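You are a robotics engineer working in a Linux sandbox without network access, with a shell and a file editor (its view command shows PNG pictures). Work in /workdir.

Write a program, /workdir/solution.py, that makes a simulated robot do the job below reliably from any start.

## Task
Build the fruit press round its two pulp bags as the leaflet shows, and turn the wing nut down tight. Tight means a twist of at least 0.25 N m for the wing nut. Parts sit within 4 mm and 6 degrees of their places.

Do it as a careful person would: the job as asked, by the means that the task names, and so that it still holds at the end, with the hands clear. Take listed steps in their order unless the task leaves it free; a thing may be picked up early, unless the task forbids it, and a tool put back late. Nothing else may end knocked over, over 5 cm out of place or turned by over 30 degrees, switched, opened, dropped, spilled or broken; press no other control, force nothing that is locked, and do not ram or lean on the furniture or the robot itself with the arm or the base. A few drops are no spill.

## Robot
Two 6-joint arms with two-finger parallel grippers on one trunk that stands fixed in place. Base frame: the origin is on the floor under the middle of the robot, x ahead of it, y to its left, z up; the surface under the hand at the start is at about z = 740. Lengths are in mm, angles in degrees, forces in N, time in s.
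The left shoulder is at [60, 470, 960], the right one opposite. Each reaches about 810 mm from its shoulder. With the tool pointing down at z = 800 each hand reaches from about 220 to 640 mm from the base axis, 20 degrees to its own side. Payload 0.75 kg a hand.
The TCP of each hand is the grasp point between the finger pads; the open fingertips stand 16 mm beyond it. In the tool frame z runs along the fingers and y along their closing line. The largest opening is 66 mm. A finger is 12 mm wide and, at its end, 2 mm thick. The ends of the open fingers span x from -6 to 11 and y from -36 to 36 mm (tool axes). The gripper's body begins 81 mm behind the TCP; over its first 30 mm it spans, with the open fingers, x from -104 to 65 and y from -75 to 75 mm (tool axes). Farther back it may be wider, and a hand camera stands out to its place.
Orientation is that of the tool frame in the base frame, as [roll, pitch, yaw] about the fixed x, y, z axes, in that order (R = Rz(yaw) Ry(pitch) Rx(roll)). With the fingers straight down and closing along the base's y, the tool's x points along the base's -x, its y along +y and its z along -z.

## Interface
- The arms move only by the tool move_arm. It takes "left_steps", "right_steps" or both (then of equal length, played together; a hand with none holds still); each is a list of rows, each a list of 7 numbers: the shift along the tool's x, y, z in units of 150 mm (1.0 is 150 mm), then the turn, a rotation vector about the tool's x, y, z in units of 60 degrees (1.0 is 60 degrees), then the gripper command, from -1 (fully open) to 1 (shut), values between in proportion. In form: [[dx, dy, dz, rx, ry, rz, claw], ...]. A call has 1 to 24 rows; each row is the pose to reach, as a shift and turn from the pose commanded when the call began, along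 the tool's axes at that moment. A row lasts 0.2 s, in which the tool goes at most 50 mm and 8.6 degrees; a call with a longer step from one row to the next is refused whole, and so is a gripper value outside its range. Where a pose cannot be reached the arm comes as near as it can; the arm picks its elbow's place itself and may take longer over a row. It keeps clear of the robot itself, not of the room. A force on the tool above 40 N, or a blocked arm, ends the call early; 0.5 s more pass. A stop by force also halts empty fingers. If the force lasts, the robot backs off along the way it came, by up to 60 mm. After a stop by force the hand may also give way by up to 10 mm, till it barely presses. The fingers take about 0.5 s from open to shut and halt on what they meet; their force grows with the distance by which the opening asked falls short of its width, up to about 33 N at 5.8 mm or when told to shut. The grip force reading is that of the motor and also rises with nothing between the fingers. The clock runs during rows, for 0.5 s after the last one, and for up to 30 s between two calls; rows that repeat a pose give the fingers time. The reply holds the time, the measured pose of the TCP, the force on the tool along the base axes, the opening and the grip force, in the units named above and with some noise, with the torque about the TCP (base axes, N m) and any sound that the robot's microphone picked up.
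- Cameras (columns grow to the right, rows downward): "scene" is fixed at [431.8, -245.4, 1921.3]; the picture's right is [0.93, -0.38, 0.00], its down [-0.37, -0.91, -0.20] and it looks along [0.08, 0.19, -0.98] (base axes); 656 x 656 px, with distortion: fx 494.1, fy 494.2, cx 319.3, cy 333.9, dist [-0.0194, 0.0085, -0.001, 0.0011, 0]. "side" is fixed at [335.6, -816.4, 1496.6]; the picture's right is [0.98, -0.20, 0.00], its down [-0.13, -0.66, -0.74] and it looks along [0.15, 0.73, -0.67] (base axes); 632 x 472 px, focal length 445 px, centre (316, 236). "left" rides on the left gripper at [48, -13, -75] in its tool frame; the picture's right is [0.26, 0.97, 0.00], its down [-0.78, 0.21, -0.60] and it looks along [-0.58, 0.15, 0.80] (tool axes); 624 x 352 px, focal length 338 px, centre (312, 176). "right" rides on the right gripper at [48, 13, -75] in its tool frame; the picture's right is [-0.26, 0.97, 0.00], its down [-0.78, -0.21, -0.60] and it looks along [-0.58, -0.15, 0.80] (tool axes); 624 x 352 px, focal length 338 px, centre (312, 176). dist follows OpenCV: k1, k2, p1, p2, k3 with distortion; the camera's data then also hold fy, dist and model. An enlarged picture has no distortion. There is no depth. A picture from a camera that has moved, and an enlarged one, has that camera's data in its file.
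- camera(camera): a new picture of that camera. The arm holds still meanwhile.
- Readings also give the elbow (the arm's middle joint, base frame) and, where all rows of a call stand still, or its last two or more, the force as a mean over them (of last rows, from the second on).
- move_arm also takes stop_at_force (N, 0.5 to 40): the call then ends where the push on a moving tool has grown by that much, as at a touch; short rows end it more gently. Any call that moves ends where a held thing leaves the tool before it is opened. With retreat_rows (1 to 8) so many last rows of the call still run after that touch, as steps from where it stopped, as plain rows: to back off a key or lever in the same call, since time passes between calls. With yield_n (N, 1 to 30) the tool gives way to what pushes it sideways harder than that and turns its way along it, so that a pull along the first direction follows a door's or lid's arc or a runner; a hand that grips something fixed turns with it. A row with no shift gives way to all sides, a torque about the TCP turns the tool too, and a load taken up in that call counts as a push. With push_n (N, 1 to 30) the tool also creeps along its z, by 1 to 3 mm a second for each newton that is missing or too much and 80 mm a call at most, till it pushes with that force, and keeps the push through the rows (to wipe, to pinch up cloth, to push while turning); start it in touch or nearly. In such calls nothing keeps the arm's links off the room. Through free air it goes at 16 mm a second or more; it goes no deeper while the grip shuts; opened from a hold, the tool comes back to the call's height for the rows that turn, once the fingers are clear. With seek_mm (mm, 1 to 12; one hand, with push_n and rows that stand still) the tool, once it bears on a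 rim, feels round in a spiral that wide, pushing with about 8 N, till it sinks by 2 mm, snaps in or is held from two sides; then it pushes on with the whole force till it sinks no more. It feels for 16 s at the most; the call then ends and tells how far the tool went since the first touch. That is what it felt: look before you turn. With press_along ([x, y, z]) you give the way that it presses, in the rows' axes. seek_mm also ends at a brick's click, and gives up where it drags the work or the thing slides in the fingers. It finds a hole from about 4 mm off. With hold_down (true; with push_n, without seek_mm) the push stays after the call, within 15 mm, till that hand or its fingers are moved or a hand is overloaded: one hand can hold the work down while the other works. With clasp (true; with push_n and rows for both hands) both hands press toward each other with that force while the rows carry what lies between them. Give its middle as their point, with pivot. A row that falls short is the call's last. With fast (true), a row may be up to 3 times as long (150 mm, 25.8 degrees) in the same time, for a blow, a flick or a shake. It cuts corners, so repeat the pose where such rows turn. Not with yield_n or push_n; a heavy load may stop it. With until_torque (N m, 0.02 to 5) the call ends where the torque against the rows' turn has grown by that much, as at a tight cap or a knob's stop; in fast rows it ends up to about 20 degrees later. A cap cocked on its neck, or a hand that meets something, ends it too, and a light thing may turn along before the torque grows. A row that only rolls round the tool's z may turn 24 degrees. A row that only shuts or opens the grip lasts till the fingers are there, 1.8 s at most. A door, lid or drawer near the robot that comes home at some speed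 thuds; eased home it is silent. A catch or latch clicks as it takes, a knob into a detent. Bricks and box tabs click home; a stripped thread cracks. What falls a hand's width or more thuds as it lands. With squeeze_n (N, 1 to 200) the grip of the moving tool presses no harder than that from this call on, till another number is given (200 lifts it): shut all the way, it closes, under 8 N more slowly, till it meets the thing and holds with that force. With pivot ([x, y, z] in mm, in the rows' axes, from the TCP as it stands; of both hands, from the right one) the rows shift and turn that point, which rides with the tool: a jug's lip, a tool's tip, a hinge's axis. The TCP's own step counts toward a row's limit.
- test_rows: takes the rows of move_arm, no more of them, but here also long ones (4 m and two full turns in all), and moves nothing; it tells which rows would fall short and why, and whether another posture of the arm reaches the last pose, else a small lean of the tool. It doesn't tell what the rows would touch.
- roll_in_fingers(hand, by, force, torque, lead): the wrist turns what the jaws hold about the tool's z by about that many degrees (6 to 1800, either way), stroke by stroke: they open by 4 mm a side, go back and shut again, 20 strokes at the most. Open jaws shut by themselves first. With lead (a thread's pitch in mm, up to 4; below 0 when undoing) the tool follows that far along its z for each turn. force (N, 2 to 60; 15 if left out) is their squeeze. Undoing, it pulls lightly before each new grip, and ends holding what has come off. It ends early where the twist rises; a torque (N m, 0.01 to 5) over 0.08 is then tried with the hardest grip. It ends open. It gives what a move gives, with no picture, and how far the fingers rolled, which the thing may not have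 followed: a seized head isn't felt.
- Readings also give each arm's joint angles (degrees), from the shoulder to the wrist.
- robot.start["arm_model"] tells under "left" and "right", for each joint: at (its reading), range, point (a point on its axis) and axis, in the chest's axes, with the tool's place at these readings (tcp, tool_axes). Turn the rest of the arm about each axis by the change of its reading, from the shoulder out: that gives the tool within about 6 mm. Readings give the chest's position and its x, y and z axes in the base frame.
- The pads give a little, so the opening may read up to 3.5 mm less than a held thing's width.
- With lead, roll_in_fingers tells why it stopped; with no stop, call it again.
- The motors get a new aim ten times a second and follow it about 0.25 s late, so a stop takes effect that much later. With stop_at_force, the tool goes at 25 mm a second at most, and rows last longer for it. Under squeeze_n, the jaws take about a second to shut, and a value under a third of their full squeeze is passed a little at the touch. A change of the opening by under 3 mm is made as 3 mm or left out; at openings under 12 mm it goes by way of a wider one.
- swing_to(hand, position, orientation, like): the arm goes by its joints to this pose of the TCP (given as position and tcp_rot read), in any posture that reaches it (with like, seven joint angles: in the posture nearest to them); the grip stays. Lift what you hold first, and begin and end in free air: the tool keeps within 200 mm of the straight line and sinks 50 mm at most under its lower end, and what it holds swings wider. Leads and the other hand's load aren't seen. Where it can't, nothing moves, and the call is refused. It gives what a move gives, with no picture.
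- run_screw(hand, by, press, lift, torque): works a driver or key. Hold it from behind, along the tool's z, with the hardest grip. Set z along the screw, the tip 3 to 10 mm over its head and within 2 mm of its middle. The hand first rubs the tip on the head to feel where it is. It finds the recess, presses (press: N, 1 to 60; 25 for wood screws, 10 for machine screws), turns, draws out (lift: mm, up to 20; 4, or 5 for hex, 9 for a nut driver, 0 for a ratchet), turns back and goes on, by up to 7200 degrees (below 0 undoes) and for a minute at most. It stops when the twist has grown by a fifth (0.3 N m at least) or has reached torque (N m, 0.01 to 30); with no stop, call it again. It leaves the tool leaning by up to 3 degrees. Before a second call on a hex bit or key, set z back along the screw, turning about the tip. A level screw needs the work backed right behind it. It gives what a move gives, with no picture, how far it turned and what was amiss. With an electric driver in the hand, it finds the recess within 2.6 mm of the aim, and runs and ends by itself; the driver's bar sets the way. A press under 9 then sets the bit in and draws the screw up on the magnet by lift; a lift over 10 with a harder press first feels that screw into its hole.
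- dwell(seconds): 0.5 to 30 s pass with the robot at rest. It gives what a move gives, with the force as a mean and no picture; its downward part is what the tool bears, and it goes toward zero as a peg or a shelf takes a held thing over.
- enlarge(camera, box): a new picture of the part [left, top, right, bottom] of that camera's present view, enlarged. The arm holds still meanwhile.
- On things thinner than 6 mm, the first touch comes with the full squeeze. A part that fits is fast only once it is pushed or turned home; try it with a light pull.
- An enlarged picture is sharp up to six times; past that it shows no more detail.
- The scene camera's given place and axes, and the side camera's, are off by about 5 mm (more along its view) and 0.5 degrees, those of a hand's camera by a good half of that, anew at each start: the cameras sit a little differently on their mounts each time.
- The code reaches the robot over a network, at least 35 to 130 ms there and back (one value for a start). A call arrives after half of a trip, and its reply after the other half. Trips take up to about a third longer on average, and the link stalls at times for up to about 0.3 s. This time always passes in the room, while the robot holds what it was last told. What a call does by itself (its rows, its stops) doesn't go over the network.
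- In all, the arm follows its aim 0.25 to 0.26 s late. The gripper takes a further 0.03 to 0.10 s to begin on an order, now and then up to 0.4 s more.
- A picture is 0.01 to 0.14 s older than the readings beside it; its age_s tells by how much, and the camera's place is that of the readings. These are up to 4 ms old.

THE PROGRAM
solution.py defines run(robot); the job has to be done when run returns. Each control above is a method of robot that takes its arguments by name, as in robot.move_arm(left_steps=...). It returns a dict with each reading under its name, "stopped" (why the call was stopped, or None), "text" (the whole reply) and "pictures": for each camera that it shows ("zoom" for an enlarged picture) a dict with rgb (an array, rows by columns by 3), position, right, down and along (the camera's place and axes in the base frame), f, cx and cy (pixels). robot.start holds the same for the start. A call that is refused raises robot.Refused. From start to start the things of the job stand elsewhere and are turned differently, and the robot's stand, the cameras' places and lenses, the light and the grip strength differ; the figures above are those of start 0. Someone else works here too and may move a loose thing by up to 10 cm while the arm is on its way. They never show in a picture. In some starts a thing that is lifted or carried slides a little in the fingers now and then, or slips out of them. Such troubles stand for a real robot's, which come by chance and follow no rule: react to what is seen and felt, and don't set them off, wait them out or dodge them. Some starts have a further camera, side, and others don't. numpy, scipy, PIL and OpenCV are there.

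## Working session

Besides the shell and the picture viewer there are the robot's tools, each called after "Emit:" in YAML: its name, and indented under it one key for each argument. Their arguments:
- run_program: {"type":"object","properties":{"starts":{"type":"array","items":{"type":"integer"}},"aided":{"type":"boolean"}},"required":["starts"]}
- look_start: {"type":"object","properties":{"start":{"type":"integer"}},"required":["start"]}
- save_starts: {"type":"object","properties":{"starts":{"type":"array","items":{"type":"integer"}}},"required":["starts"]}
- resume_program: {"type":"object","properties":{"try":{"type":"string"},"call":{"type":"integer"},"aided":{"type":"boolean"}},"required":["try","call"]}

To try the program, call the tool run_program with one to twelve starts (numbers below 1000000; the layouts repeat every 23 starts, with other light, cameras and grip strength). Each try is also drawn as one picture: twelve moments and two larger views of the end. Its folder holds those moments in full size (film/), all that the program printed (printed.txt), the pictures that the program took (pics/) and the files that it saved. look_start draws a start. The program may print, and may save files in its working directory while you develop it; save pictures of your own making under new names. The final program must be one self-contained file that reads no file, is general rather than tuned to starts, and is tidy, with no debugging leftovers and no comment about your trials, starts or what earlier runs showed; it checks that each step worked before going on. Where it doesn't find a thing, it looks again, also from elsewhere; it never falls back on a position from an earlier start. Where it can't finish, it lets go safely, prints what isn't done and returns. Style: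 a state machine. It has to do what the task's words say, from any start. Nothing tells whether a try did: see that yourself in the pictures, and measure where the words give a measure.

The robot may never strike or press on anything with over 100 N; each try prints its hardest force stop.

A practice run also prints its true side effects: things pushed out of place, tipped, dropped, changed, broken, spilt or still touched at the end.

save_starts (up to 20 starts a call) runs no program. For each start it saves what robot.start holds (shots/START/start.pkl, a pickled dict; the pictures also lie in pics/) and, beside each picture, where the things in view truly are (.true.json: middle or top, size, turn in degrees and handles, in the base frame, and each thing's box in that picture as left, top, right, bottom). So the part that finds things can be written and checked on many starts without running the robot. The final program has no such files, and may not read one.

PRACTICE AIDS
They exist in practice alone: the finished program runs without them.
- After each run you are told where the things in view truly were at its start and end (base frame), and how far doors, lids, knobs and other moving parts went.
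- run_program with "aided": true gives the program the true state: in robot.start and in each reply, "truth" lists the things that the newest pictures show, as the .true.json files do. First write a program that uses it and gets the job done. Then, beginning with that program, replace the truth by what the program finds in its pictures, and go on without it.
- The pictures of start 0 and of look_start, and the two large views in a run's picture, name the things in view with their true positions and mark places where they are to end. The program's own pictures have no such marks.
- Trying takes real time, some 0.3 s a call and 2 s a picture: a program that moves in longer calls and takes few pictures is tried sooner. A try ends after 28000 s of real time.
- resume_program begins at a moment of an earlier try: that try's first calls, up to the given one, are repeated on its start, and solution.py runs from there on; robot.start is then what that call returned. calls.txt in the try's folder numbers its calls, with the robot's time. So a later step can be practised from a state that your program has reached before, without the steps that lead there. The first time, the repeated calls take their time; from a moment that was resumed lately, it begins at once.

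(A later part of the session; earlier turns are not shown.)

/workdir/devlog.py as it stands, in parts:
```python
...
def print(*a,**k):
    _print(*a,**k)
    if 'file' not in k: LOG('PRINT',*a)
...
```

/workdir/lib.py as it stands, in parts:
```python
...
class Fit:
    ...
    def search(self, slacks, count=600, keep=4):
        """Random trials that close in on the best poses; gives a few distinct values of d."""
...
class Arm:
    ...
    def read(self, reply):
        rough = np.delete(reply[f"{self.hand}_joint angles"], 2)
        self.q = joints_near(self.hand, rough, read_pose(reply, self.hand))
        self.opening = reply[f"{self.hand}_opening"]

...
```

```bash
cd /workdir; for s in 100 112 114; do echo == $s; W=220 ./st 25 $s | grep -n -i -A14 -E "hoop" | head -30; cat runs/025_start$s/printed.txt | head -30; done
```

```text
== 100
38:875s c670 PICK hoop[-125 250 761] left w16 pad[-0 -64 -1] dir[0.16,0.02,-0.99] q[34 27 114 -13 32 50] then None score 12.2 skew 0
39-890s c683 PUT [0 0 907] drop 4 q[39 37 59 8 80 -81] score -0.6
40:1003s c779 PRINT PUT: the hoop does not go into its place
41:1006s c781 EXAMINE hoop 
42-1006s c783 PUT [0 0 907] drop 0 q[39 40 54 6 84 -79] score 0.1
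43:1091s c867 PRINT PUT: the hoop does not go into its place
44:1094s c869 EXAMINE hoop 
45:1094s c871 LAY_DOWN hoop 
46:1105s c876 SURVEY hoop 
47:1138s c902 PICK hoop[-126 194 761] left w16 pad[17 62 -1] dir[0.17,-0.04,-0.98] q[42 27 113 -11 31 32] then None score 12.2 skew 0
48-1154s c915 PUT [0 0 907] drop 4 q[42 41 53 6 81 -50] score -1.2
49:1243s c997 PRINT PUT: the hoop does not go into its place
50:1246s c999 EXAMINE hoop 
51-1246s c1001 PUT [0 0 907] drop 4 q[43 39 56 6 77 -49] score -1.0
52:1342s c1091 PRINT PUT: the hoop does not go into its place
53:1346s c1093 EXAMINE hoop 
54:1346s c1095 LAY_DOWN hoop 
55:1357s c1100 SURVEY hoop 
56:1389s c1126 PICK hoop[-127 196 761] left w16 pad[-62 -17 -1] dir[0.16,-0.05,-0.99] q[41 27 114 -10 31 31] then None score 12.2 skew 0
57-1403s c1138 PUT [0 0 907] drop 4 q[42 40 54 7 80 -49] score -1.0
58-1445s c1178 PICK bag[87 -214 795] right w39 pad[0 0 20] dir[0.36,0.36,-0.86] q[28 49 64 16 39 -27] then left score 8.1 skew 0
59-1463s c1191 HAND_OVER bag[-138 -64 920] left w37 pad[-1 -19 -31] dir[0.19,-0.98,-0.05] q[40 34 121 134 67 41] then None score 0.8 skew 0
60-1493s c1214 PUT [31 0 861] drop 36 q[20 38 71 74 65 -101] score 2.3
61-1526s c1240 PICK bag[132 -315 794] right w39 pad[0 0 0] dir[0.44,-0.13,-0.89] q[27 55 56 -21 51 -132] then left score 8.4 skew 0
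62-1541s c1252 HAND_OVER bag[-138 -64 920] left w37 pad[-1 19 -31] dir[0.17,-0.99,0.02] q[39 38 118 133 72 16] then None score 1.0 skew 0
63-1567s c1272 PUT [-31 0 861] drop 36 q[23 28 87 77 62 -108] score 3.7
64-1609s c1304 PICK board[7 -366 764] right w43 pad[0 0 0] dir[-0.19,0.61,-0.77] q[5 51 76 45 69 52] then left score 5.7 skew 0
65-1624s c1316 HAND_OVER board[-138 -64 920] left w42 pad[-0 18 5] dir[0.12,-0.74,-0.66] q[45 19 102 57 30 -83] then None score -2.0 skew 0
66-1643s c1332 STOPPED row 1 (left hand): the held thing left the tool
67-1647s c1335 PRINT HAND_OVER: the board has left the left hand
PUT: the right arm did not get where it was sent
PUT: the hoop does not go into its place
PUT: the hoop does not go into its place
PUT: the hoop does not go into its place
PUT: the hoop does not go into its place
HAND_OVER: the board has left the left hand
HAND_OVER: the board has left the right hand
CHOOSE: no board is in view
CHOOSE: no board is in view
CHOOSE: no board is in view
CHOOSE: no board is in view
CHOOSE: no board is in view
CHOOSE: no board is in view
CHOOSE: no board is in view
CHOOSE: no board is in view
cut off
time 2501 calls 1998 pics 711 cpu 319
== 112
31:826s c690 PICK hoop[-125 250 761] left w16 pad[-32 55 -1] dir[0.56,0.31,-0.77] q[40 27 130 -82 35 142] then None score 10.2 skew 0
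32-842s c704 PUT [0 0 907] drop 4 q[42 39 65 -29 41 42] score -1.0
33:938s c792 PRINT PUT: the hoop does not go into its place
34:941s c794 EXAMINE hoop 
35:941s c796 HAND_OVER hoop[-185 -30 920] right w16 pad[32 -55 3] dir[-0.59,0.74,-0.31] q[33 39 86 76 83 -130] then None score -1.8 skew 0
36-966s c816 PUT [0 0 907] drop 0 q[40 45 57 46 42 -56] score 0.2
37:1064s c906 PRINT PUT: the hoop does not go into its place
38:1067s c908 EXAMINE hoop 
39-1067s c910 PUT [0 0 907] drop 8 q[36 51 46 51 60 -71] score -0.7
40-1092s c940 PICK bag[105 -180 795] right w39 pad[0 0 31] dir[0.46,0.62,-0.63] q[19 54 61 58 31 -71] then left score 6.5 skew 0
41-1108s c952 HAND_OVER bag[-140 -30 920] left w37 pad[-1 -19 -31] dir[0.02,-0.99,-0.13] q[34 38 103 113 62 65] then None score -0.9 skew 0
42-1128s c971 PUT [31 0 861] drop 36 q[23 57 33 66 68 -80] score -1.0
43-1187s c1013 ADJUST top bag[29 -5 861] right tip[17 -26 911] dir[0.43,0.4,-0.81] stroke[3 5 0] to[32 -0 861] score -0.9
44-1228s c1044 PICK bag[72 -355 795] right w39 pad[0 0 31] dir[0.26,-0.44,-0.86] q[23 56 47 -28 74 94] then left score 7.8 skew 0
45-1245s c1057 HAND_OVER bag[-185 40 1000] left w37 pad[-1 19 -31] dir[-0.48,-0.75,-0.45] q[27 36 68 62 87 2] then None score 0.7 skew 0
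46-1265s c1074 PUT [-31 0 861] drop 36 q[26 41 62 70 62 -93] score 2.9
47-1290s c1100 PICK board[-10 -195 763] right w43 pad[0 0 0] dir[0.01,0.5,-0.87] q[20 52 68 -140 -53 -87] then left score 11.2 skew 0
48-1308s c1111 STOPPED row 7 (right hand): the held thing left the tool
49-1308s c1111 PRINT PICK: the right arm stopped: stopped in row 7 (right hand): the held thing left the tool
50-1309s c1112 SURVEY board 
51-1342s c1140 PICK board[-10 -325 763] right w43 pad[0 0 4] dir[0.0,0.35,-0.94] q[11 45 77 28 55 -90] then left score 5.2 skew 0
52-1358s c1152 HAND_OVER board[-140 -100 920] left w41 pad[-1 -21 -6] dir[0.93,-0.13,-0.34] q[74 48 65 -80 59 -140] then None score -2.5 skew 0
PUT: the hoop does not go into its place
PUT: the hoop does not go into its place
PICK: the right arm stopped: stopped in row 7 (right hand): the held thing left the tool; the commanded pose is now the measured one
The press is built and the wing nut is tight.
time 1968 calls 1610 pics 560 cpu 179
== 114
51:1190s c918 PICK hoop[-150 315 762] left w16 pad[-32 55 -1] dir[-0.14,-0.09,-0.99] q[3 17 133 4 36 -157] then None score 12.2 skew 0
52-1205s c930 PUT [-0 -0 907] drop 0 q[43 38 58 6 75 -55] score 0.2
53:1284s c1004 PRINT PUT: the hoop does not go into its place
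54:1287s c1006 EXAMINE hoop 
55-1287s c1008 PUT [-0 -0 907] drop 0 q[43 39 57 8 76 -56] score 0.2
56:1369s c1087 PRINT PUT: the hoop does not go into its place
57:1372s c1089 EXAMINE hoop 
58-1372s c1091 PUT [-0 -0 907] drop 0 q[43 39 57 8 76 -56] score 0.3
59:1444s c1166 PRINT PUT: the hoop does not go into its place
60:1447s c1168 EXAMINE hoop 
61:1447s c1170 LAY_DOWN hoop 
62:1459s c1175 SURVEY hoop 
63:1490s c1201 PICK hoop[-126 195 761] left w16 pad[-17 -62 -1] dir[0.17,0.0,-0.99] q[43 29 109 -16 33 46] then None score 12.3 skew 0
64-1502s c1212 PUT [-0 -0 907] drop 4 q[45 37 59 1 74 -51] score -0.9
65:1588s c1293 PRINT PUT: the hoop does not go into its place
66:1591s c1295 EXAMINE hoop 
67-1591s c1297 PUT [-0 -0 907] drop 8 q[43 40 55 6 78 -54] score -2.2
68:1676s c1384 PRINT PUT: the hoop does not go into its place
69:1680s c1386 EXAMINE hoop 
70:1680s c1388 LAY_DOWN hoop 
71:1690s c1393 SURVEY hoop 
72:1722s c1419 PICK hoop[-125 195 761] left w16 pad[55 32 -1] dir[0.17,0.0,-0.99] q[43 29 109 -16 33 45] then None score 12.3 skew 0
73-1735s c1431 PUT [-0 -0 907] drop 0 q[45 36 62 2 71 -52] score 0.3
74:1812s c1503 PRINT PUT: the hoop does not go into its place
75:1815s c1505 EXAMINE hoop 
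76-1815s c1507 PUT [-0 -0 907] drop 0 q[43 39 57 6 77 -53] score 0.5
77-1907s c1597 PICK bag[102 -402 795] right w39 pad[0 -0 -20] dir[0.15,0.63,-0.76] q[-0 54 68 52 58 76] then left score 8.1 skew 0
78-1923s c1609 HAND_OVER bag[-140 -76 1000] left w38 pad[-0 -18 -32] dir[0.35,-0.93,-0.11] q[50 15 125 -33 -49 -138] then None score 0.5 skew 0
79-1952s c1631 PUT [32 -1 861] drop 36 q[24 35 69 61 59 -96] score 1.9
80-1982s c1661 PICK bag[76 -195 795] right w39 pad[0 0 31] dir[-0.0,0.64,-0.77] q[20 60 45 45 66 94] then left score 7.3 skew 0
PICK: the sleeve lies otherwise than it seemed
PICK: the left hand did not get hold of the stave
PICK: the stave is not where it was
NUDGE: the stave is not where it was
PICK: the left hand meets something on its way to the stave
NUDGE: the stave is not where it was
PUT: the hoop does not go into its place
PUT: the hoop does not go into its place
PUT: the hoop does not go into its place
PUT: the hoop does not go into its place
PUT: the hoop does not go into its place
PUT: the hoop does not go into its place
cut off
time 2501 calls 2062 pics 739 cpu 351
```

```bash
cd /workdir; cat src/45_arm.py; cat devlog.py
```

```text
# ---------------------------------------------------------------- driving an arm

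def read_pose(reply, hand):
    return pose(Rotation.from_euler("xyz", reply[f"{hand}_tcp_rot"], degrees=True).as_matrix(), reply[f"{hand}_position"])


class Slack:
    """How far the soft joints come to rest from their aim: they sag under weight and stick within a band.

    A Kalman filter for each joint follows an offset and the width of that band.
    """
    SAG = np.array([0, 0.135, 0.11, 0.2, 0.1, 0.2])
    SOFTNESS = np.degrees(1 / np.array([65, 120, 150, 20, 60, 15]))
    NOISE = np.array([0.07, 0.14, 0.22, 0.14, 0.2, 0.25])
    DRIFT = np.array([0.0003, 0.002, 0.002, 0.001, 0.001, 0.001])

    def __init__(self, hand):
        self.hand, self.weight = hand, 0.0
        self.state = np.column_stack([np.zeros(6), [0.12, 0.85, 0.35, 0.33, 0.33, 0.2]])
        self.covariance = np.array([spread([sigma, sigma]) for sigma in self.NOISE])

    def carry(self, weight):
        self.covariance[:, 0, 0] += (self.SOFTNESS * [0, 2, 1, 0.3, 0.5, 0.1] * (weight - self.weight)) ** 2
        self.weight = weight

    def forget(self):
        self.covariance[:, 0, 0] += (3 * self.NOISE) ** 2

    def ways(self, change):
        return np.clip(change / self.NOISE, -1, 1)

    def lag(self, q, change):
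        """Reading minus aim, at the end of a change of the joints."""
        own = gravity(self.hand, q)
        sag = self.SAG * own + self.SOFTNESS * (gravity(self.hand, q, self.weight) - own)
        return sag + self.state[:, 0] - self.state[:, 1] * self.ways(change)

    def strain(self, q, force):
        """How far beyond the readings q the joints have to aim to exert a force (base frame)."""
        return self.SOFTNESS * np.degrees((force[..., None, :] @ jacobian(self.hand, q)[..., :3, :])[..., 0, :]) / 1000

    def learn(self, aim, q, change, travel):
        self.covariance[:, 0, 0] += np.minimum(self.DRIFT * travel, self.NOISE) ** 2 + (0.25 * self.NOISE) ** 2
        row = np.column_stack([np.ones(6), -self.ways(change)])
        gain = (self.covariance @ row[..., None])[..., 0]
        variance = (gain * row).sum(1) + self.NOISE ** 2
        moved = np.abs(change) > self.NOISE
        self.state += gain * (moved * (q - aim - self.lag(q, change)) / variance)[:, None]
        self.covariance -= gain[:, :, None] * gain[:, None] * (moved / variance)[:, None, None]


class Arm:
    """One arm with its gripper and camera. What it holds is load, a Part whose pose is in the tool frame."""

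    def __init__(self, robot, hand):
        self.robot, self.hand = robot, hand
        self.aim = read_pose(robot.start, hand)
        self.calibration = Calibration(hand, inv(self.aim) @ camera_pose(robot.start["pictures"][hand]))
        self.slack, self.claw, self.load, self.width, self.push = Slack(hand), -1.0, None, 0.0, 0 * Z
        self.sample = View.of(robot.start["pictures"][hand], np.eye(4))
        self.read(robot.start)

    def read(self, reply):
        rough = np.delete(reply[f"{self.hand}_joint angles"], 2)
        self.q = joints_near(self.hand, rough, read_pose(reply, self.hand))
        self.opening = reply[f"{self.hand}_opening"]

    @property
    def tool(self):
        return self.calibration.tool(self.q)

    @property
    def shoulder(self):
        return self.calibration.frames(self.q)[0][:3, 3]

    @property
    def parked(self):
        return np.abs(joints_near(self.hand, self.q, self.aim) - PARKED).max() < 5

    @property
    def held(self):
        """The load where it is in the world."""
        return Part(self.load.kind, self.tool @ self.load.pose)

    def hold(self, load):
        self.load = load
        self.slack.carry(load.kind.weight if load else 0.0)

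    def solids(self, q=None, opening=None):
        """The arm's bodies, without its load."""
        frames = self.calibration.frames(self.q if q is None else q)
        hand = finger_solids(self.opening if opening is None else opening) + HAND_SOLID
        return hand.at(frames[6]) + FOREARM_SOLID.at(frames[2]) + UPPER_ARM_SOLID.at(frames[1])

    def room(self, q, obstacles, most=30.0):
        """How far the hand, its load and the forearm are from the obstacles at the readings q."""
        frames = self.calibration.frames(q)
        points = [hand_points(frames[6], self.opening), apply(frames[2], FOREARM_BALLS[:, :3])]
        radii = [HAND_BALLS[:, 3], FOREARM_BALLS[:, 3]]
        if self.load:
            points.append(apply(frames[6] @ self.load.pose, self.load.kind.dots))
            radii.append(np.zeros(len(self.load.kind.dots)))
        return obstacles.gap(np.concatenate(points, -2), np.concatenate(radii), most).min(-1)

    def joints(self, T, near):
        """The readings for a tool pose, in the wrist posture of the readings near."""
        both = self.calibration.joints(T)
        apart = np.nan_to_num(np.abs(both - near).max(-1), nan=np.inf)
        if apart.min() > 90:
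            raise OutOfReach(f"a pose is out of the {self.hand} arm's reach")
        return both[apart.argmin()]

    def follow(self, tools, near):
        """The readings for a row of tool poses, beginning near the readings given."""
        return list(itertools.accumulate(tools, lambda q, T: self.joints(T, q), initial=near))[1:]

    def swing(self, *stops):
        """Goes through the readings stops by the joints. Tool poses alone would not bend the wrist over to its other side."""
        aims = [joints_near(self.hand, self.q, self.aim)]
        for before, q in zip([self.q, *stops], stops):
            aim, last = q - self.slack.lag(q, q - before), aims[-1]
            if last[4] * aim[4] < 0:
                parts = (last[4] - np.sign(last[4]) * np.array([14, -14])) / (last[4] - aim[4])
                near, far = last + np.outer(parts.clip(0, 1), aim - last)
                self.play(forward(self.hand, np.vstack([aims, self.leg(last, near)])[1:]))
                if not self.aim_joints(far):
                    self.play(forward(self.hand, self.leg(near, far)))
                aims = [far]
            aims += [*self.leg(aims[-1], aim), aim]
        self.play(forward(self.hand, np.array(aims[1:])))
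        if (np.abs(self.q - stops[-1]) > [25, 12, 12, 12, 12, 25]).any():
            self.aim_afresh(self.q)
            raise Trouble(f"the {self.hand} arm did not get where it was sent")

    def leg(self, start, end):
        """Joint angles from start to end, in steps that a row can make; an outstretched arm goes more slowly."""
        q = np.linspace(start, end, 41)
        way = forward(self.hand, q)
        shifts, turns = np.linalg.norm(twist(inv(way[:-1]) @ way[1:]).reshape(-1, 2, 3), axis=2).T
        rows = np.maximum(shifts / np.interp(q[1:, 2], (40, 70), (18, 46)), turns / 8).clip(np.abs(q[1] - q[0]).max() / 12)
        rows = np.append(0, rows.cumsum())
        parts = np.interp(np.linspace(0, rows[-1], int(rows[-1]) + 2)[1:], rows, np.linspace(0, 1, 41))
        return start + np.outer(parts, end - start)

    def aim_joints(self, q):
        """Aims the joints at q outright, whereas rows tell only changes of the tool's pose; False if it is refused."""
        T = forward(self.hand, q)
        try:
            reply = self.robot.swing_to(hand=self.hand, position=T[:3, 3].tolist(), like=np.insert(q, 2, 0).tolist(),
                                        orientation=Rotation.from_matrix(T[:3, :3]).as_euler("xyz", degrees=True).tolist())
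        except self.robot.Refused:
            return False
        self.conclude(reply, T)
        return True

    def aim_afresh(self, q):
        """Makes sure that the robot aims where it is thought to, with the arm at the readings q."""
        self.slack.forget()
        self.aim_joints(q - self.slack.SAG * gravity(self.hand, q))

    def conclude(self, reply, aim):
        """Takes in the reply to a move; after a stop the arm aims at where it is."""
        self.read(reply)
        self.aim = forward(self.hand, self.q) if reply["stopped"] else aim
        if reply["stopped"]:
            raise Stopped(f"the {self.hand} arm stopped: {reply['stopped']}")

    def play(self, aims, **options):
        """Sends the tool through aims (base frame), one for each row."""
        rows = int(max(np.linalg.norm(twist(inv(self.aim) @ aims[0]).reshape(2, 3), axis=1) / [48, 8.3])) + 1
        aims = np.vstack([between(self.aim, aims[0], np.arange(1, rows + 1) / rows), aims[1:]])
        for some in np.split(aims, range(24, len(aims), 24)):
            steps = np.c_[twist(inv(self.aim) @ some) / [150, 150, 150, 60, 60, 60], np.full(len(some), self.claw)]
            self.conclude(self.robot.move_arm(**{f"{self.hand}_steps": steps.tolist()}, **options), some[-1])

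    def glide(self, *tools, pace=14.0, spin=4.0, free=True, forces=None, **options):
        """Moves the tool on straight lines through world poses, by up to pace mm and spin degrees a row.
        Free: it touches nothing. forces: what it is to exert at each of the poses."""
        path, changes, pushes, here = [self.q], [], [self.push], self.tool
        for T, force in zip(tools, np.broadcast_to(0.0 if forces is None else forces, (len(tools), 3))):
            step, first = twist(inv(here) @ T), len(path) - 1
            count = int((np.linalg.norm([step[:3], step[3:], force - pushes[-1]], axis=1) / [pace, spin, 2.5]).max()) + 1
            pushes += list(np.linspace(pushes[-1], force, count + 1)[1:])
            for stop in between(here, T, np.arange(1, count + 1) / count):
                path.append(self.joints(stop, path[-1]))
                changes.append(path[-1] - path[max(first, len(path) - 1 - int(20 / pace + 1))])
            here = T
        q = np.array(path[1:])
        aims = q - self.slack.lag(q, np.array(changes)) + self.slack.strain(q, pushes[1:] @ self.calibration.base[:3, :3])
        self.push = 0 * Z
        self.play(forward(self.hand, np.vstack([aims, aims[-1]])), **options)
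        self.push = pushes[-1]
        if free and forces is None:
            self.slack.learn(aims[-1], self.q, changes[-1], np.abs(path[-1] - path[0]).sum())

    def miss(self, T, point):
        """Where a point (tool frame) is, from where it would be with the tool at T."""
        return (self.tool - T)[:3] @ np.append(point, 1)

    def settle(self, T, point, tolerance, tries=4, height=0.4):
        """Aims at T again until a point (tool frame) is near enough; height tells how much its height counts."""
        for _ in range(tries):
            if np.linalg.norm(self.miss(T, point) * [1, 1, height]) < tolerance:
                break
            self.glide(T)

    def lower(self, T, point):
        """Lowers the tool to T, pushing a little where it stays high; tells whether a point (tool frame) got there."""
        push = 0.0
        for _ in range(3):
            self.glide(shift(-push * Z) @ T, pace=7, free=False)
            miss = self.miss(T, point)
            if not 2.5 < miss[2] < 9:
                break
            push += min(miss[2], 5)
        return miss[2] < 3.5 and np.hypot(*miss[:2]) < 7

    def set_jaws(self, opening):
        claw, aims = float(np.clip(1 - 2 * opening / FULL_OPENING, -1, 1)), np.array([self.aim] * 2)
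        if claw != self.claw or abs(opening - self.opening) > 3:
            self.claw = claw
            try:
                self.play(aims, squeeze_n=200)
            except Stopped:
                self.play(aims)

    def sight(self, tool, opening, part, cover):
        """How many stretches of a part's edges the camera would see with the tool at a pose."""
        self.sample.T, self.sample.cover = tool @ self.calibration.mount, finger_solids(opening).grown(2).at(tool)
        return self.sample.shown(part.edges, cover + part.core).sum()

    def picture(self, cover=Solids()):
        """A view from the hand's camera, placed by the calibration."""
        picture = self.robot.camera(camera=self.hand)["pictures"][self.hand]
        self.q = joints_near(self.hand, self.q, camera_pose(picture) @ inv(self.calibration.given_mount))
        view = View.of(picture, np.eye(4))
        view.q, view.opening, view.others = self.q, self.opening, cover
        return self.place(view)

    def place(self, view):
        """Gives one of this arm's views the pose that the calibration expects."""
        view.T, view.doubt = self.calibration.expect(view.q)
        view.cover = finger_solids(view.opening).grown(2).at(self.calibration.tool(view.q)) + view.others
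        return view

    def calibrate(self, view, built, cover=Solids()):
        """Learns from the fixed things in one of this arm's views; tells whether it showed them clearly."""
        fit = locate_camera(self.place(view), built, cover)
        if fit:
            self.calibration.learn(view.q, view.T, fit.information)
            view.cover = finger_solids(view.opening).grown(2).at(view.T @ inv(self.calibration.mount)) + view.others
        return fit is not None


# ======================================================================== development only
import pickle, time, os, traceback, sys
np.set_printoptions(precision=1, suppress=True, linewidth=250)
class D: move={}; cap=1e9; log=None; pics=0; time=0; calls=0; servo=[]; n=0; fits=[]; robot=None; states={}; real={}
def LOG(*a):
    if D.log is None: D.log=open('log.txt','w',buffering=1)
    print(f'{D.time:.0f}s c{D.calls} u{time.process_time():.0f}',*a,file=D.log)
class Spy:
    def __init__(s,r): s.r=r; s.start=r.start; s.Refused=r.Refused
    def __getattr__(s,name):
        f=getattr(s.r,name)
        def g(**k):
            if D.time>D.cap: raise Enough()
            t0=time.time()
            try: r=f(**k)
            except s.Refused as e: LOG('REFUSED',name,e); raise
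            if name=='swing_to': LOG('  swing_to',np.round(k['like']),r[k['hand']+'_joint angles'])
            D.calls+=1; D.real[name]=D.real.get(name,0)+time.time()-t0; D.time=r.get('time',D.time); D.reply=r
            if name in('camera','enlarge'):
                D.pics+=1
                for p in r['pictures'].values(): p['index']=D.pics
            else: D.move=r
            for w in ('short','reach','itself','near as','cannot','could not'):
                if name in('move_arm','swing_to') and w in r.get('text','') and not r.get('stopped'): LOG('TEXT',r['text'][max(0,r['text'].index(w)-80):r['text'].index(w)+120].replace('\n',' ')); break
            if r.get('stopped'): LOG('STOPPED',name,r['stopped'],[(r.get(h+'_moment'),r.get(h+'_contact_force')) for h in HANDS])
            return r
        return g
def wrap(owner,name,after=None,before=None):
    f=owner[name] if isinstance(owner,dict) else getattr(owner,name)
    def g(*a,**k):
        b=before(*a,**k) if before else None
        r=f(*a,**k)
        try:
            if after: after(r,b,*a,**k)
        except Exception: LOG('LOGGING',traceback.format_exc()[-300:])
        return r
    if isinstance(owner,dict): owner[name]=g
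    else: setattr(owner,name,g)
_of=View.of.__func__
def _of2(cls,picture,*a,**k):
    v=_of(cls,picture,*a,**k); v.index=picture.get('index'); return v
View.of=classmethod(_of2)
def tile(view,part,guess,cover,size=300):
    d=np.linalg.norm(part.middle-view.eye); radius=np.linalg.norm(part.kind.corners,axis=1).max()+18
    k=max(size/(2*radius*view.focal/d),size/view.size[0]); c=np.clip(view.project(part.middle),np.minimum(size/2/k,view.size/2),np.maximum(view.size-size/2/k,view.size/2))
    M=np.array([[k,0,size/2-k*c[0]],[0,k,size/2-k*c[1]]])
    im=cv2.warpAffine((255*(np.clip(view.image[...,::-1]-12,0,255)/255)**.75).astype(np.uint8),M,(size,size))
    e=part.kind.edges.at(part.pose); L=D.cell.built[0].edges
    for e,col,cv in ((e,(0,255,0),cover+part.kind.core.at(part.pose)),(L,(255,128,0),cover.grown(-1)+part.solids)):
        e=e[view.shown(e,cv)]
        for a,b in zip(view.project(e.points-.4*e.halves),view.project(e.points+.4*e.halves)):
            cv2.line(im,tuple(((M@[*a,1])*16).astype(int).tolist()),tuple(((M@[*b,1])*16).astype(int).tolist()),col,1,cv2.LINE_AA,4)
    cv2.putText(im,f'{D.n}/{getattr(view,"index","")} q{part.quality:.2f}',(3,14),0,.45,(255,255,255),1)
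    return im
def _measured(r,b,cell,part,views,frame,sigmas,wide,cover,others=()):
    D.cell=cell; D.n+=1; who=sys._getframe(2).f_code.co_name
    LOG(f'  fit{D.n} {who} {part.kind.name} q{r.quality:.2f} views',[getattr(v,'index',None) for v in views],'d',twist(inv(frame)@r.pose@inv(part.pose)@frame),'at',r.middle)
    os.makedirs('fits',exist_ok=True)
    if views: cv2.imwrite(f'fits/{D.n:03d}.jpg',np.hstack([tile(v,r,part,cover) for v in views]),[1,88])
    D.fits.append(dict(n=D.n,who=who,kind=part.kind.name,guess=part.pose,pose=r.pose,q=r.quality,frame=frame,sigmas=sigmas,wide=wide,cover=(cover.planes.astype(np.float32),cover.corners.astype(np.float32)) if who!='close_in' else None,built=[(p.kind.name,p.pose) for p in cell.built],
        views=[dict(index=getattr(v,'index',None),T=v.T,doubt=v.doubt,q=getattr(v,'q',None),opening=getattr(v,'opening',None),cover=(v.cover.planes.astype(np.float32),v.cover.corners.astype(np.float32))) for v in views],arms=[(a.q,a.opening,a.tool) for a in cell.arms]))
wrap(Cell,'measure',_measured)
_refine=locate_camera
def _located(r,T0,view,*a):
    LOG(f'    cam {getattr(view,"index","top")}',*((f'q{r.quality:.2f} n{r.count}',r.d[:3],r.d[3:].round(2).tolist()) if r else ['none']))
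wrap(globals(),'locate_camera',_located)
def _zoomed(r,T0,cell,*a):
    if np.abs(T0-cell.press).max()>1e-6: LOG('    PRESS MOVED to',twist(cell.press)[[0,1,5]])
wrap(Cell,'press_zoom',_zoomed,lambda cell,*a:cell.press.copy())
_solve=Fit.solve
def _solve2(f,*a,**k):
    r=_solve(f,*a,**k)
    if f.edges is BASE.edges: LOG(f'    pan q{f.quality:.2f} n{f.count}',f.d[[0,1,5]])
    return r
Fit.solve=_solve2
def _glided(r,q0,arm,*tools,**k):
    want=arm.joints(tools[-1],arm.q); aim=joints_near(arm.hand,arm.q,arm.aim)
    D.servo.append(dict(hand=arm.hand,q0=q0,want=want,aim=aim,q=arm.q,weight=arm.slack.weight,kind=arm.load and arm.load.kind.name,free=k.get('free',True),legs=len(tools),time=D.time,state=arm.slack.state.copy(),force=D.move[arm.hand+'_contact_force'],op='glide'))
    foot=PAD if not arm.load else apply(arm.load.pose,arm.load.kind.corners)[np.argsort(apply(arm.held.pose,arm.load.kind.corners)[:,2])[:len(arm.load.kind.corners)//2]].mean(0)
    LOG(f'  glide {arm.hand[0]}{"" if k.get("free",True) else "*"} {np.linalg.norm(arm.tool[:3,3]-arm.calibration.tool(q0)[:3,3]):.0f}mm miss',arm.miss(tools[-1],foot),'F',np.round(D.move[arm.hand+'_contact_force']),*(['M',D.move[arm.hand+'_moment']] if 'until_torque' in k else []),f'open {arm.opening}')
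wrap(Arm,'glide',_glided,lambda arm,*a,**k:arm.q.copy())
def _swung(r,q0,arm,*stops):
    q=stops[-1]
    D.servo.append(dict(hand=arm.hand,q0=q0,want=q,aim=joints_near(arm.hand,arm.q,arm.aim),q=arm.q,weight=arm.slack.weight,kind=arm.load and arm.load.kind.name,free=True,time=D.time,op='swing'))
    LOG(f'  swing {arm.hand[0]}',q.round().astype(int),len(stops),'err',arm.q-q)
wrap(Arm,'swing',_swung,lambda arm,*a:arm.q.copy())
wrap(Arm,'set_jaws',lambda r,b,arm,o,*a,**k:LOG(f'  jaws {arm.hand[0]} {o:.0f} -> {arm.opening} force',D.move.get(arm.hand+'_finger_force')))
def _surveyed(r,b,cell,*a):
    LOG('survey',' '.join(f'{p.kind.name[:3]}{p.middle.round().astype(int).tolist()}q{p.quality*100:.0f}'.replace(', ',',') for p in cell.loose))
    for a in cell.arms: LOG('cal',a.hand,a.calibration.values[6:12],a.calibration.values[16:])
wrap(Cell,'survey',_surveyed)
def _finder(r,b,f,top,views,parts):
    D.finder=f
wrap(Finder,'__init__',_finder)
def _top(r,b,cell,*a):
    f=D.finder; im=(255*(np.clip(f.top.image[...,::-1]-12,0,255)/255)**.8).astype(np.uint8)
    for p in f.parts:
        e=p.kind.edges.at(p.pose); e=e[f.top.shown(e,p.kind.core.at(p.pose))]
        cv2.polylines(im,f.top.project(e.points[:,None]+e.halves[:,None]*[[.5],[-.5]]).round().astype(np.int32),False,(0,255,0),1)
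    cv2.imwrite(f'survey{D.pics}.jpg',cv2.rotate(im,cv2.ROTATE_90_COUNTERCLOCKWISE))
    pickle.dump(dict(scene=cell.scene,pics=D.pics,built=[(p.kind.name,p.pose) for p in cell.built],loose=[(p.kind.name,p.pose,p.quality) for p in cell.loose],views=[dict(index=v.index,T=v.T,doubt=v.doubt,cover=(v.cover.planes,v.cover.corners)) for v in f.views[1:]]),open(f'survey{D.pics}.pkl','wb')); D.finder=None
wrap(Cell,'survey',_top)
wrap(globals(),'look_at_nut',lambda r,b,cell,t:LOG(f'NUT asked {t:.0f} went {r:.0f} z {cell.built[-1].middle[2]:.2f} yaw {azimuth(cell.built[-1].pose[:,0]):.0f} gap {thread_left(cell):.2f}'))
wrap(globals(),'plan_twisting',lambda r,b,*a:LOG('TWIST',r[0].hand,'dir',r[1][:3,2],'x',r[1][:3,0],'q',r[2].q[0].round(),'angle',r[3]))
wrap(globals(),'plan_cranking',lambda r,b,*a:LOG('CRANK',r[0].hand,r[1],r[2].round()))
wrap(globals(),'twist_nut',lambda r,b,*a:LOG('TWISTED hand %.0f nut %.0f resisted %s'%r))
def _seated(r,T0,arm,T):
    who=sys._getframe(2).f_code.co_name
    if who=='examine': LOG('  EXAMINED moved',twist(shift(-PAD)@arm.load.pose@inv(T0)@shift(PAD)),'pad',apply(inv(arm.load.pose),PAD[None])[0])
wrap(globals(),'seat',_seated,lambda arm,T:arm.load.pose.copy())
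def _examined(r,b,cell,arm):
    D.n+=1; os.makedirs('fits',exist_ok=True); cv2.imwrite(f'fits/{D.n:03d}.jpg',np.hstack([tile(v,arm.held,arm.held,Solids()) for v in D.lv[-4:]]),[1,88]); LOG(f'  fit{D.n} examine')
D.lv=[]
wrap(globals(),'load_views',lambda r,b,*a:setattr(D,'lv',D.lv[-2:]+r))
wrap(globals(),'examine',_examined)
wrap(globals(),'standing_out',lambda r,b,*a:LOG('  STANDING OUT',azimuth(np.array(r[:3])).round()))
wrap(globals(),'inspect',lambda r,b,cell,part:LOG('  MISFIT',r.kind.name,np.round(misfit(r,part.pose),2).tolist(),twist(shift(-part.middle)@r.pose@pose(part.pose[:3,:3].T))))
class Enough(BaseException): pass
def describe(p):
    if isinstance(p,tuple): return 'pass '+describe(p[1])
    if isinstance(p,Nudge): return f'nudge {"TIP " if p.tips else "top " if p.touch[2]<-3 else "side "}{p.part.kind.name}{p.part.middle.round()} {p.arm.hand} tip{apply(p.tool,FINGERTIP[None])[0].round()} dir{p.tool[:3,2].round(2).tolist()} stroke{p.stroke.round()} to{p.outcome[:3,3].round()} score {p.score:.1f}'
    if isinstance(p,Taking): return f'take {p.part.kind.name}{p.part.middle.round()} {p.arm.hand} w{p.width:.0f} pad{apply(p.grasp,PAD[None])[0].round()} dir{p.tool[:3,2].round(2).tolist()} q{p.q.round()} way{p.way.shifts[1].round()} then {p.taker and p.taker.hand} score {p.score:.1f} skew {np.linalg.norm(twist(inv(p.grasp)@p.approach)[3:]):.0f}'
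    if isinstance(p,Putting): return f'put {p.goal[:3,3].round()} drop {p.drop} q{p.way_in.q[0].round()} in{p.way_in.shifts.round().tolist()} back{p.way_back.shifts[1].round()} score {p.score:.1f}'
    return str(p)
def snapshot(b):
    c=b.cell; P=lambda ps:[(p.kind.name,p.pose,p.quality) for p in ps]
    return dict(calls=D.calls,left=len(b.jobs),loose=P(c.loose),built=P(c.built),scene=c.scene,close_up=c.close_up,whole={k:(v[:,:,:0] if k=='rgb' else v) for k,v in c.robot.start['pictures']['scene'].items()},
        arms=[dict(aim=a.aim,q=a.q,claw=a.claw,opening=a.opening,width=a.width,cal=dict(a.calibration.__dict__),slack={k:np.copy(v) for k,v in a.slack.__dict__.items() if k!='hand'},load=a.load and P([a.load])[0]) for a in c.arms])
for _s in State:
    if _s is not State.END:
        def _before(b,_s=_s):
            D.cell=b.cell; LOG(_s.name,b.jobs and b.job.kind.name,describe(b.plan) if _s.name in('PICK','HAND_OVER','PUT','NUDGE','ADJUST') else '')
            if b.cell.scene is not None: D.states[D.calls,_s.name]=snapshot(b)
        def _state(b,f=getattr(Builder,_s.name.lower()),before=_before):
            try: before(b)
            except Exception: LOG('LOGGING',traceback.format_exc()[-300:])
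            try: return f(b)
            except Trouble as e:
                if 'sent' in str(e) or 'reach' in str(e): LOG('  q',[a.q.round() for a in b.cell.arms],[f.name for f in traceback.extract_tb(e.__traceback__)])
                raise
            except Exception: LOG(traceback.format_exc()); raise
        setattr(Builder,_s.name.lower(),_state)
_print=print
def print(*a,**k):
    _print(*a,**k)
    if 'file' not in k: LOG('PRINT',*a)
def main(builder): builder.run()
def resume_from(robot): return None
def run(robot):
    try:
        spy=Spy(robot); src=resume_from(robot)
        if src:
            folder,call=src[:2]; folder='/workdir/runs/'+folder; D.time=robot.start.get('time',0)
            spy.start=pickle.load(open(folder+'/start.pkl' if os.path.exists(folder+'/start.pkl') else '/workdir/shots/%s/start.pkl'%folder.split('start')[1],'rb'))
        pickle.dump({k:v for k,v in spy.start.items() if k!='truth'},open('start.pkl','wb'))
        b=Builder(spy)
        if src:
            S=pickle.load(open(folder+'/states.pkl','rb')); key=[k for k in S if k[0]==call][-1]; restore(b,S[key]); b.jobs=b.jobs[len(b.jobs)-S[key]['left']:]; D.calls=call; D.state=State[key[1]]; b.jobs and b.rate_grasps()
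        main(b)
    except Enough: _print('cut off'); LOG('cut off')
    except Exception: LOG(traceback.format_exc()); _print(traceback.format_exc()[-600:])
    finally:
        pickle.dump(dict(servo=D.servo,fits=D.fits),open('data.pkl','wb')); pickle.dump(D.states,open('states.pkl','wb'))
        _print(f'time {D.time:.0f} calls {D.calls} pics {D.pics} cpu {time.process_time():.0f}'); LOG({k:round(v) for k,v in D.real.items()})
KIND={k.name:k for k in KINDS+(BASE,)}
def restore(b,s):
    c=b.cell; P=lambda ps:[Part(KIND[n],np.array(T),q) for n,T,q in ps]
    c.loose,c.built,c.scene=P(s['loose']),P(s['built']),s['scene']; c.close_up=s['close_up']; c.stands=RACK_SOLID+FURNITURE+TRUNK.at(s['arms'][0]['cal']['base'])
    for a,t in zip(c.arms,s['arms']):
        a.aim,a.q,a.claw,a.opening,a.width=t['aim'],t['q'],t['claw'],t['opening'],t['width']; a.calibration.__dict__.update(t['cal']); a.slack.__dict__.update(t['slack']); a.slack.weight=float(a.slack.weight)
        a.load=t['load'] and P([t['load']])[0]
```

```bash
cd /workdir; W=170 ./lg 25 114 930 975 | grep -v -E "cam |pan q"; echo; W=170 ./lg 25 100 683 722 | grep -v -E "cam |pan q"
```

```text
1205s c930 fit117 look_in_hand hoop q0.86 views [363,364] d [0.1 -0.3 -0.2 -0.9 2.2 -0.1] at [-148.5 316.6 835.6]
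1205s c930 CARRY hoop 
1205s c930 PUT hoop put [-0 -0 907] drop 0 q[43 38 58 6 75 -55] in[[0.0,0.0,35.0],[0.0,0.0,70.0]] back[0 0 70] score 0.2
1209s c931 swing r [0 -45 117 0 105 0] 1 err [-0.6 -0.9 0.2 0 -0.4 -0.1]
1214s c932 swing l [43 38 44 5 88 -52] 3 err [0.1 0.2 -0.5 -0 0.4 0.2]
1214s c932 jaws r 66 -> 65.8 force 0.1
1217s c933 swing r [23 45 60 93 77 44] 1 err [0.1 -0.1 0.1 -0.2 -0.4 0.5]
1218s c934 glide r 2mm miss [1.6 0.1 0.9] F [-9 -5 0] open 65.8
1219s c935 glide l 5mm miss [1.3 -0.2 1.9] F [8 -7 1] open 14.3
1219s c938 fit118 measure_load hoop q0.73 views [365,366,367] d [-0.3 0.5 -0.4 -0.2 -0.5 0.5] at [0.4 -0.8 1002.5]
1222s c939 glide l 76mm miss [-1.6 0.6 -4.6] F [4 -4 2] open 14.3
1222s c942 fit119 measure_load hoop q0.72 views [368,369,370] d [-0.2 -0.2 0.2 -0 -0.1 0.2] at [-2.6 0.8 924.3]
1222s c942 STANDING OUT [-18 -91 -162]
1224s c943 glide l 19mm miss [0.2 -0.3 2.8] F [-12 10 -5] open 14.3
1226s c944 glide l 3mm miss [-0.6 0.2 -0.4] F [-8 8 -4] open 14.3
1227s c945 glide l 13mm miss [-0.5 -1.2 -3 ] F [13 -14 -1] open 14.3
1228s c946 glide l 2mm miss [-0.5 -0.1 -0.4] F [9 -10 -3] open 14.3
1229s c947 glide l 5mm miss [-1.1 -0.5 -2.7] F [16 -13 0] open 14.3
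1230s c948 glide l 1mm miss [-0.9 -0.2 -1.7] F [14 -14 -1] open 14.3
1231s c949 glide l 2mm miss [-0.1 -0.7 0 ] F [11 -10 -0] open 14.3
1232s c950 glide l* 10mm miss [-0.1 -0.6 2.3] F [11 -10 -0] open 14.3
1233s c951 glide l* 4mm miss [3.9 -0.1 9.2] F [5 -4 11] open 14.3
1234s c952 glide l* 16mm miss [0.5 0.1 3.8] F [-8 8 -5] open 14.3
1234s c955 fit120 measure_load hoop q0.73 views [371,372,373] d [0.1 0.1 0.2 -0.1 0.1 -0.1] at [-0.6 0.6 934 ]
1234s c955 STANDING OUT [162 -18 -162]
1237s c956 glide l 9mm miss [0.6 0.3 -0.5] F [11 -11 -2] open 14.3
1238s c957 glide l 9mm miss [-0.2 0.3 1.2] F [1 -1 1] open 14.3
1239s c958 glide l 6mm miss [0.5 1 1.1] F [-8 8 -3] open 14.3
1241s c959 glide l* 2mm miss [0.2 0.1 2.3] F [-9 9 -4] open 14.3
1242s c960 glide l* 4mm miss [1.6 -1.6 5.7] F [4 -2 7] open 14.3
1243s c961 glide l* 2mm miss [3.5 -1.3 10.4] F [6 -4 13] open 14.3
1244s c962 glide l* 1mm miss [4.8 -0.5 15.7] F [4 -3 15] open 14.6
1246s c963 glide l* 17mm miss [-0.6 -0.8 1.1] F [-9 8 -4] open 14.3
1246s c966 fit121 measure_load hoop q0.73 views [374,375,376] d [-0 -0.4 -0.2 -0 0 -0 ] at [-2.1 -0.4 931.2]
1247s c967 glide l 5mm miss [1.3 -2.1 2.9] F [5 -4 1] open 14.3
1248s c968 glide l 7mm miss [-1.4 1.3 -3 ] F [6 -6 -0] open 14.3
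1249s c969 glide l 4mm miss [-0.4 0 1.3] F [-2 2 -2] open 14.3
1251s c970 glide l* 9mm miss [3.1 -0.3 9.3] F [6 -4 12] open 14.3
1252s c971 glide l* 11mm miss [-1.1 0.3 -1.5] F [-4 4 -6] open 14.3
1252s c974 fit122 measure_load hoop q0.73 views [377,378,379] d [0.4 -0 -0 0 0.2 -0.4] at [-1.9 1.1 929.3]
1252s c974 STANDING OUT [-18 -91 -54]
1254s c975 glide l 14mm miss [-0.7 -0 2.9] F [-13 11 -5] open 14.3

890s c683 fit109 look_in_hand hoop q0.78 views [255,256] d [-2 -0.3 -1.5 2.5 0.2 2.4] at [-118.8 247.1 833.8]
890s c683 CARRY hoop 
890s c683 PUT hoop put [0 0 907] drop 4 q[39 37 59 8 80 -81] in[[0.0,0.0,35.0],[0.0,0.0,70.0]] back[0 0 70] score -0.6
894s c684 swing_to [34 0 0 81 84 14 28] [34.3,1.9,0.0,81.4,84.3,13.6,27.9]
899s c686 swing r [0 -45 117 0 105 0] 1 err [0.8 -0.8 0.1 -0.2 0.3 1 ]
905s c687 swing l [39 38 45 8 93 -79] 3 err [0.2 -0.4 0.5 -0.2 -0.2 0.3]
906s c688 jaws r 66 -> 65.9 force 0.0
910s c689 swing r [25 37 75 100 66 49] 1 err [0.1 -0.3 0.6 -0.3 -0.1 -0.2]
911s c690 glide r 3mm miss [-1.7 -0.1 -1 ] F [-9 -4 2] open 65.9
912s c691 glide l 4mm miss [0.2 1.5 -0 ] F [-11 8 -6] open 14.2
912s c694 fit110 measure_load hoop q0.72 views [257,258,259] d [0.8 0.2 -0.6 -3.5 -0 0.9] at [0.8 3.2 1004.2]
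915s c695 glide l 72mm miss [-2.4 2 -2.2] F [6 -5 -1] open 14.2
915s c698 fit111 measure_load hoop q0.72 views [260,261,262] d [0.4 -0.1 0.1 0.2 0.2 -0.1] at [-1.6 3.7 926.8]
915s c698 STANDING OUT [-90 -126 126]
918s c699 glide l 15mm miss [-1.9 0.2 3.4] F [-10 11 -4] open 14.2
919s c700 glide l 2mm miss [-0.8 0.2 1.2] F [-10 9 -3] open 14.2
920s c701 glide l 13mm miss [0.4 -0.2 -2.6] F [-3 3 0] open 14.2
921s c702 glide l 2mm miss [0.7 -0.1 -4.1] F [11 -10 -3] open 14.2
922s c703 glide l 0mm miss [0.8 -0.2 -3.7] F [12 -10 -2] open 14.2
923s c704 glide l 4mm miss [0.7 -0.8 -1.5] F [14 -13 -2] open 14.1
924s c705 glide l 0mm miss [0.7 -0.7 -1.3] F [14 -11 -1] open 14.1
926s c706 glide l* 7mm miss [0.5 -0.1 1.5] F [12 -10 -1] open 14.1
927s c707 glide l* 2mm miss [2.2 -0.6 7 ] F [-5 4 3] open 14.2
928s c708 glide l* 2mm miss [4.2 -1.8 12.4] F [6 -4 14] open 14.2
930s c709 glide l* 1mm miss [5.2 -2.1 17.3] F [6 -4 14] open 14.3
931s c710 glide l* 15mm miss [-1.3 0.8 -0.9] F [-8 5 -5] open 14.2
931s c713 fit112 measure_load hoop q0.70 views [263,264,265] d [-0.2 -0.1 0.1 0.3 -0.7 0.3] at [-0.9 1.1 928.8]
931s c713 STANDING OUT [-90 162 -126]
934s c714 glide l 12mm miss [-0.3 -0.4 3.6] F [-12 10 -4] open 14.2
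935s c715 glide l 2mm miss [0.4 -0.7 2 ] F [-8 7 -4] open 14.2
936s c716 glide l 2mm miss [0.6 1.1 0.8] F [-9 8 -4] open 14.2
938s c717 glide l 11mm miss [0.2 1 0.1] F [12 -10 -0] open 14.1
938s c718 glide l 5mm miss [0.2 1.2 -1.3] F [14 -12 -1] open 14.1
940s c719 glide l 2mm miss [0.3 0 0.8] F [-3 3 -4] open 14.1
941s c720 glide l* 8mm miss [1.2 0.4 1.7] F [11 -10 -1] open 14.1
942s c721 glide l* 2mm miss [2.2 -0.7 6.7] F [5 -3 7] open 14.1
944s c722 glide l* 1mm miss [3.5 -1.5 12 ] F [-0 0 10] open 14.2
```

```bash
cd /workdir; cat fv.py; python fv.py a 25:114 119-120 25:100 111-112
```

```text
import sys,cv2,numpy as np
# fv.py run start n n n ... : fit overlays in rows up to 1500 px
out=sys.argv[1]; ims=[]
for a in sys.argv[2:]:
    if ':' in a: d='/workdir/runs/%03d_start%s'%(int(a.split(':')[0]),a.split(':')[1]); continue
    if a[0]=='p':
        import glob; fs=sorted(glob.glob(d+'/pics/*.png'),key=lambda f:int(f.split('/')[-1].split('_')[0])); fs=[f for f in fs if not f.split('/')[-1].startswith('000')]; im=cv2.imread(fs[int(a[1:])-1]); ims.append(cv2.resize(im,(im.shape[1]*300//im.shape[0],300),interpolation=cv2.INTER_AREA)); continue
    lo,hi=(a.split('-')*2)[:2]
    for n in range(int(lo),int(hi)+1):
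        im=cv2.imread(d+'/fits/%03d.jpg'%n)
        if im is not None: ims+=np.split(im,im.shape[1]//300,1)
rows=[[]]
for im in ims:
    if sum(i.shape[1] for i in rows[-1])+im.shape[1]>1600: rows.append([])
    rows[-1].append(im)
rows=[np.hstack(r) for r in rows]; W=max(r.shape[1] for r in rows)
cv2.imwrite(f'/workdir/tmp/{out}.png',np.vstack([np.pad(r,((0,0),(0,W-r.shape[1]),(0,0))) for r in rows]))
```

View /workdir/tmp/a.png

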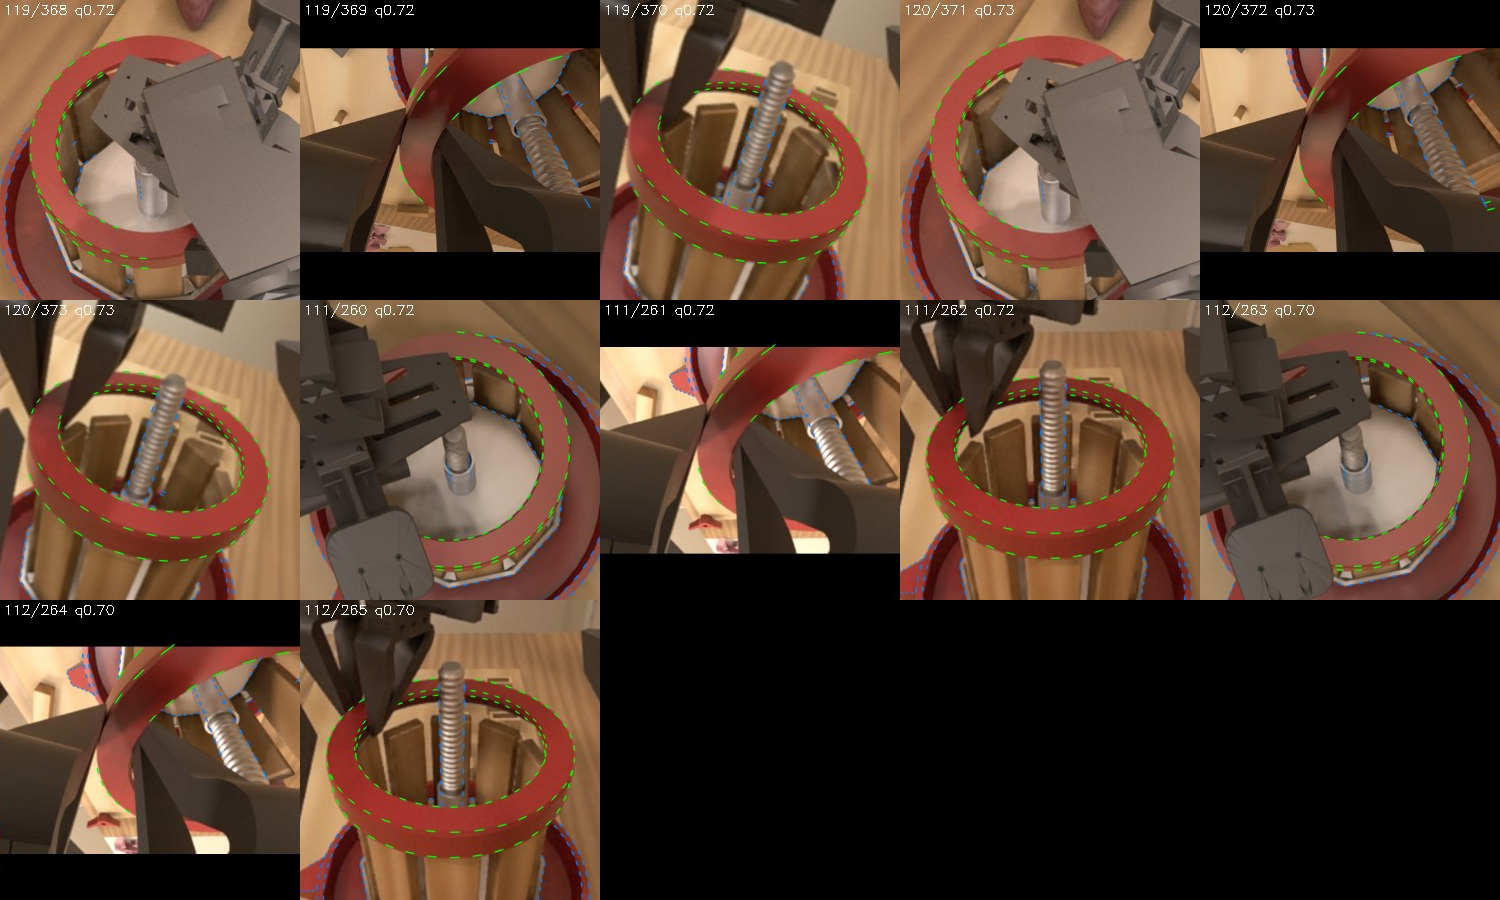

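```bash
cd /workdir; cat > tmp/h1.py <<'E'
import glob,re,sys
for d in sorted(glob.glob('runs/02[1-5]_*'))+sorted(glob.glob('runs/01[6-9]_*'))+sorted(glob.glob('runs/020_*')):
    try: L=open(d+'/log.txt').read().split('\n')
    except: continue
    out=[];on=False
    for l in L:
        if re.search(r' PUT hoop',l): on=True; out.append('|')
        elif re.search(r' (CHECK|RECOVER) ',l): 
            if on and 'CHECK' in l: out.append('OK')
            on=False
        elif on and 'STANDING OUT' in l: out.append(re.search(r'\[ *(-?\d+)',l).group(1))
    if out: print(d[5:],' '.join(out))
E
python tmp/h1.py
```

```text
024_start44 |
024_start47 | 162 OK
024_start48 | -126 54 OK
024_start51 | -18 |
024_start55 | 162 126 -164 OK
024_start56 | 54 18 OK
024_start60 | 162 OK
024_start61 | 125 -18 90 -162 -162 | 90 125 90 -162 125 | 90 -162 -162 90 -90 | 125 OK
024_start72 | 126 126 OK
025_start100 | -90 -90 -90 -161 -54 | -90 162 -90 162 -161 | -90 -90 -161 -90 -161 | -90 -90 -90 -90 126 | -90 -90 OK
025_start101 | -90 OK
025_start103 | -90 OK
025_start104 | -127 OK
025_start108 | 90 90 OK
025_start112 | -54 -126 126 -126 -126 | 162 126 162 -90 -162 | 162 OK
025_start114 | -18 162 -18 -18 -18 | 162 -54 -162 162 162 | -54 -54 -54 162 -126 | -91 -54 -54 -54 -54 | 54 -54 -54 -54 -54 | 126 -91 -91 -91 126 | -54 -54 -54 -54 -54 OK
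025_start98 | 162 54 OK
025_start99 | 89 OK
019_start34 | OK
019_start35 | OK
019_start37 | | | | OK
019_start50 | OK
```

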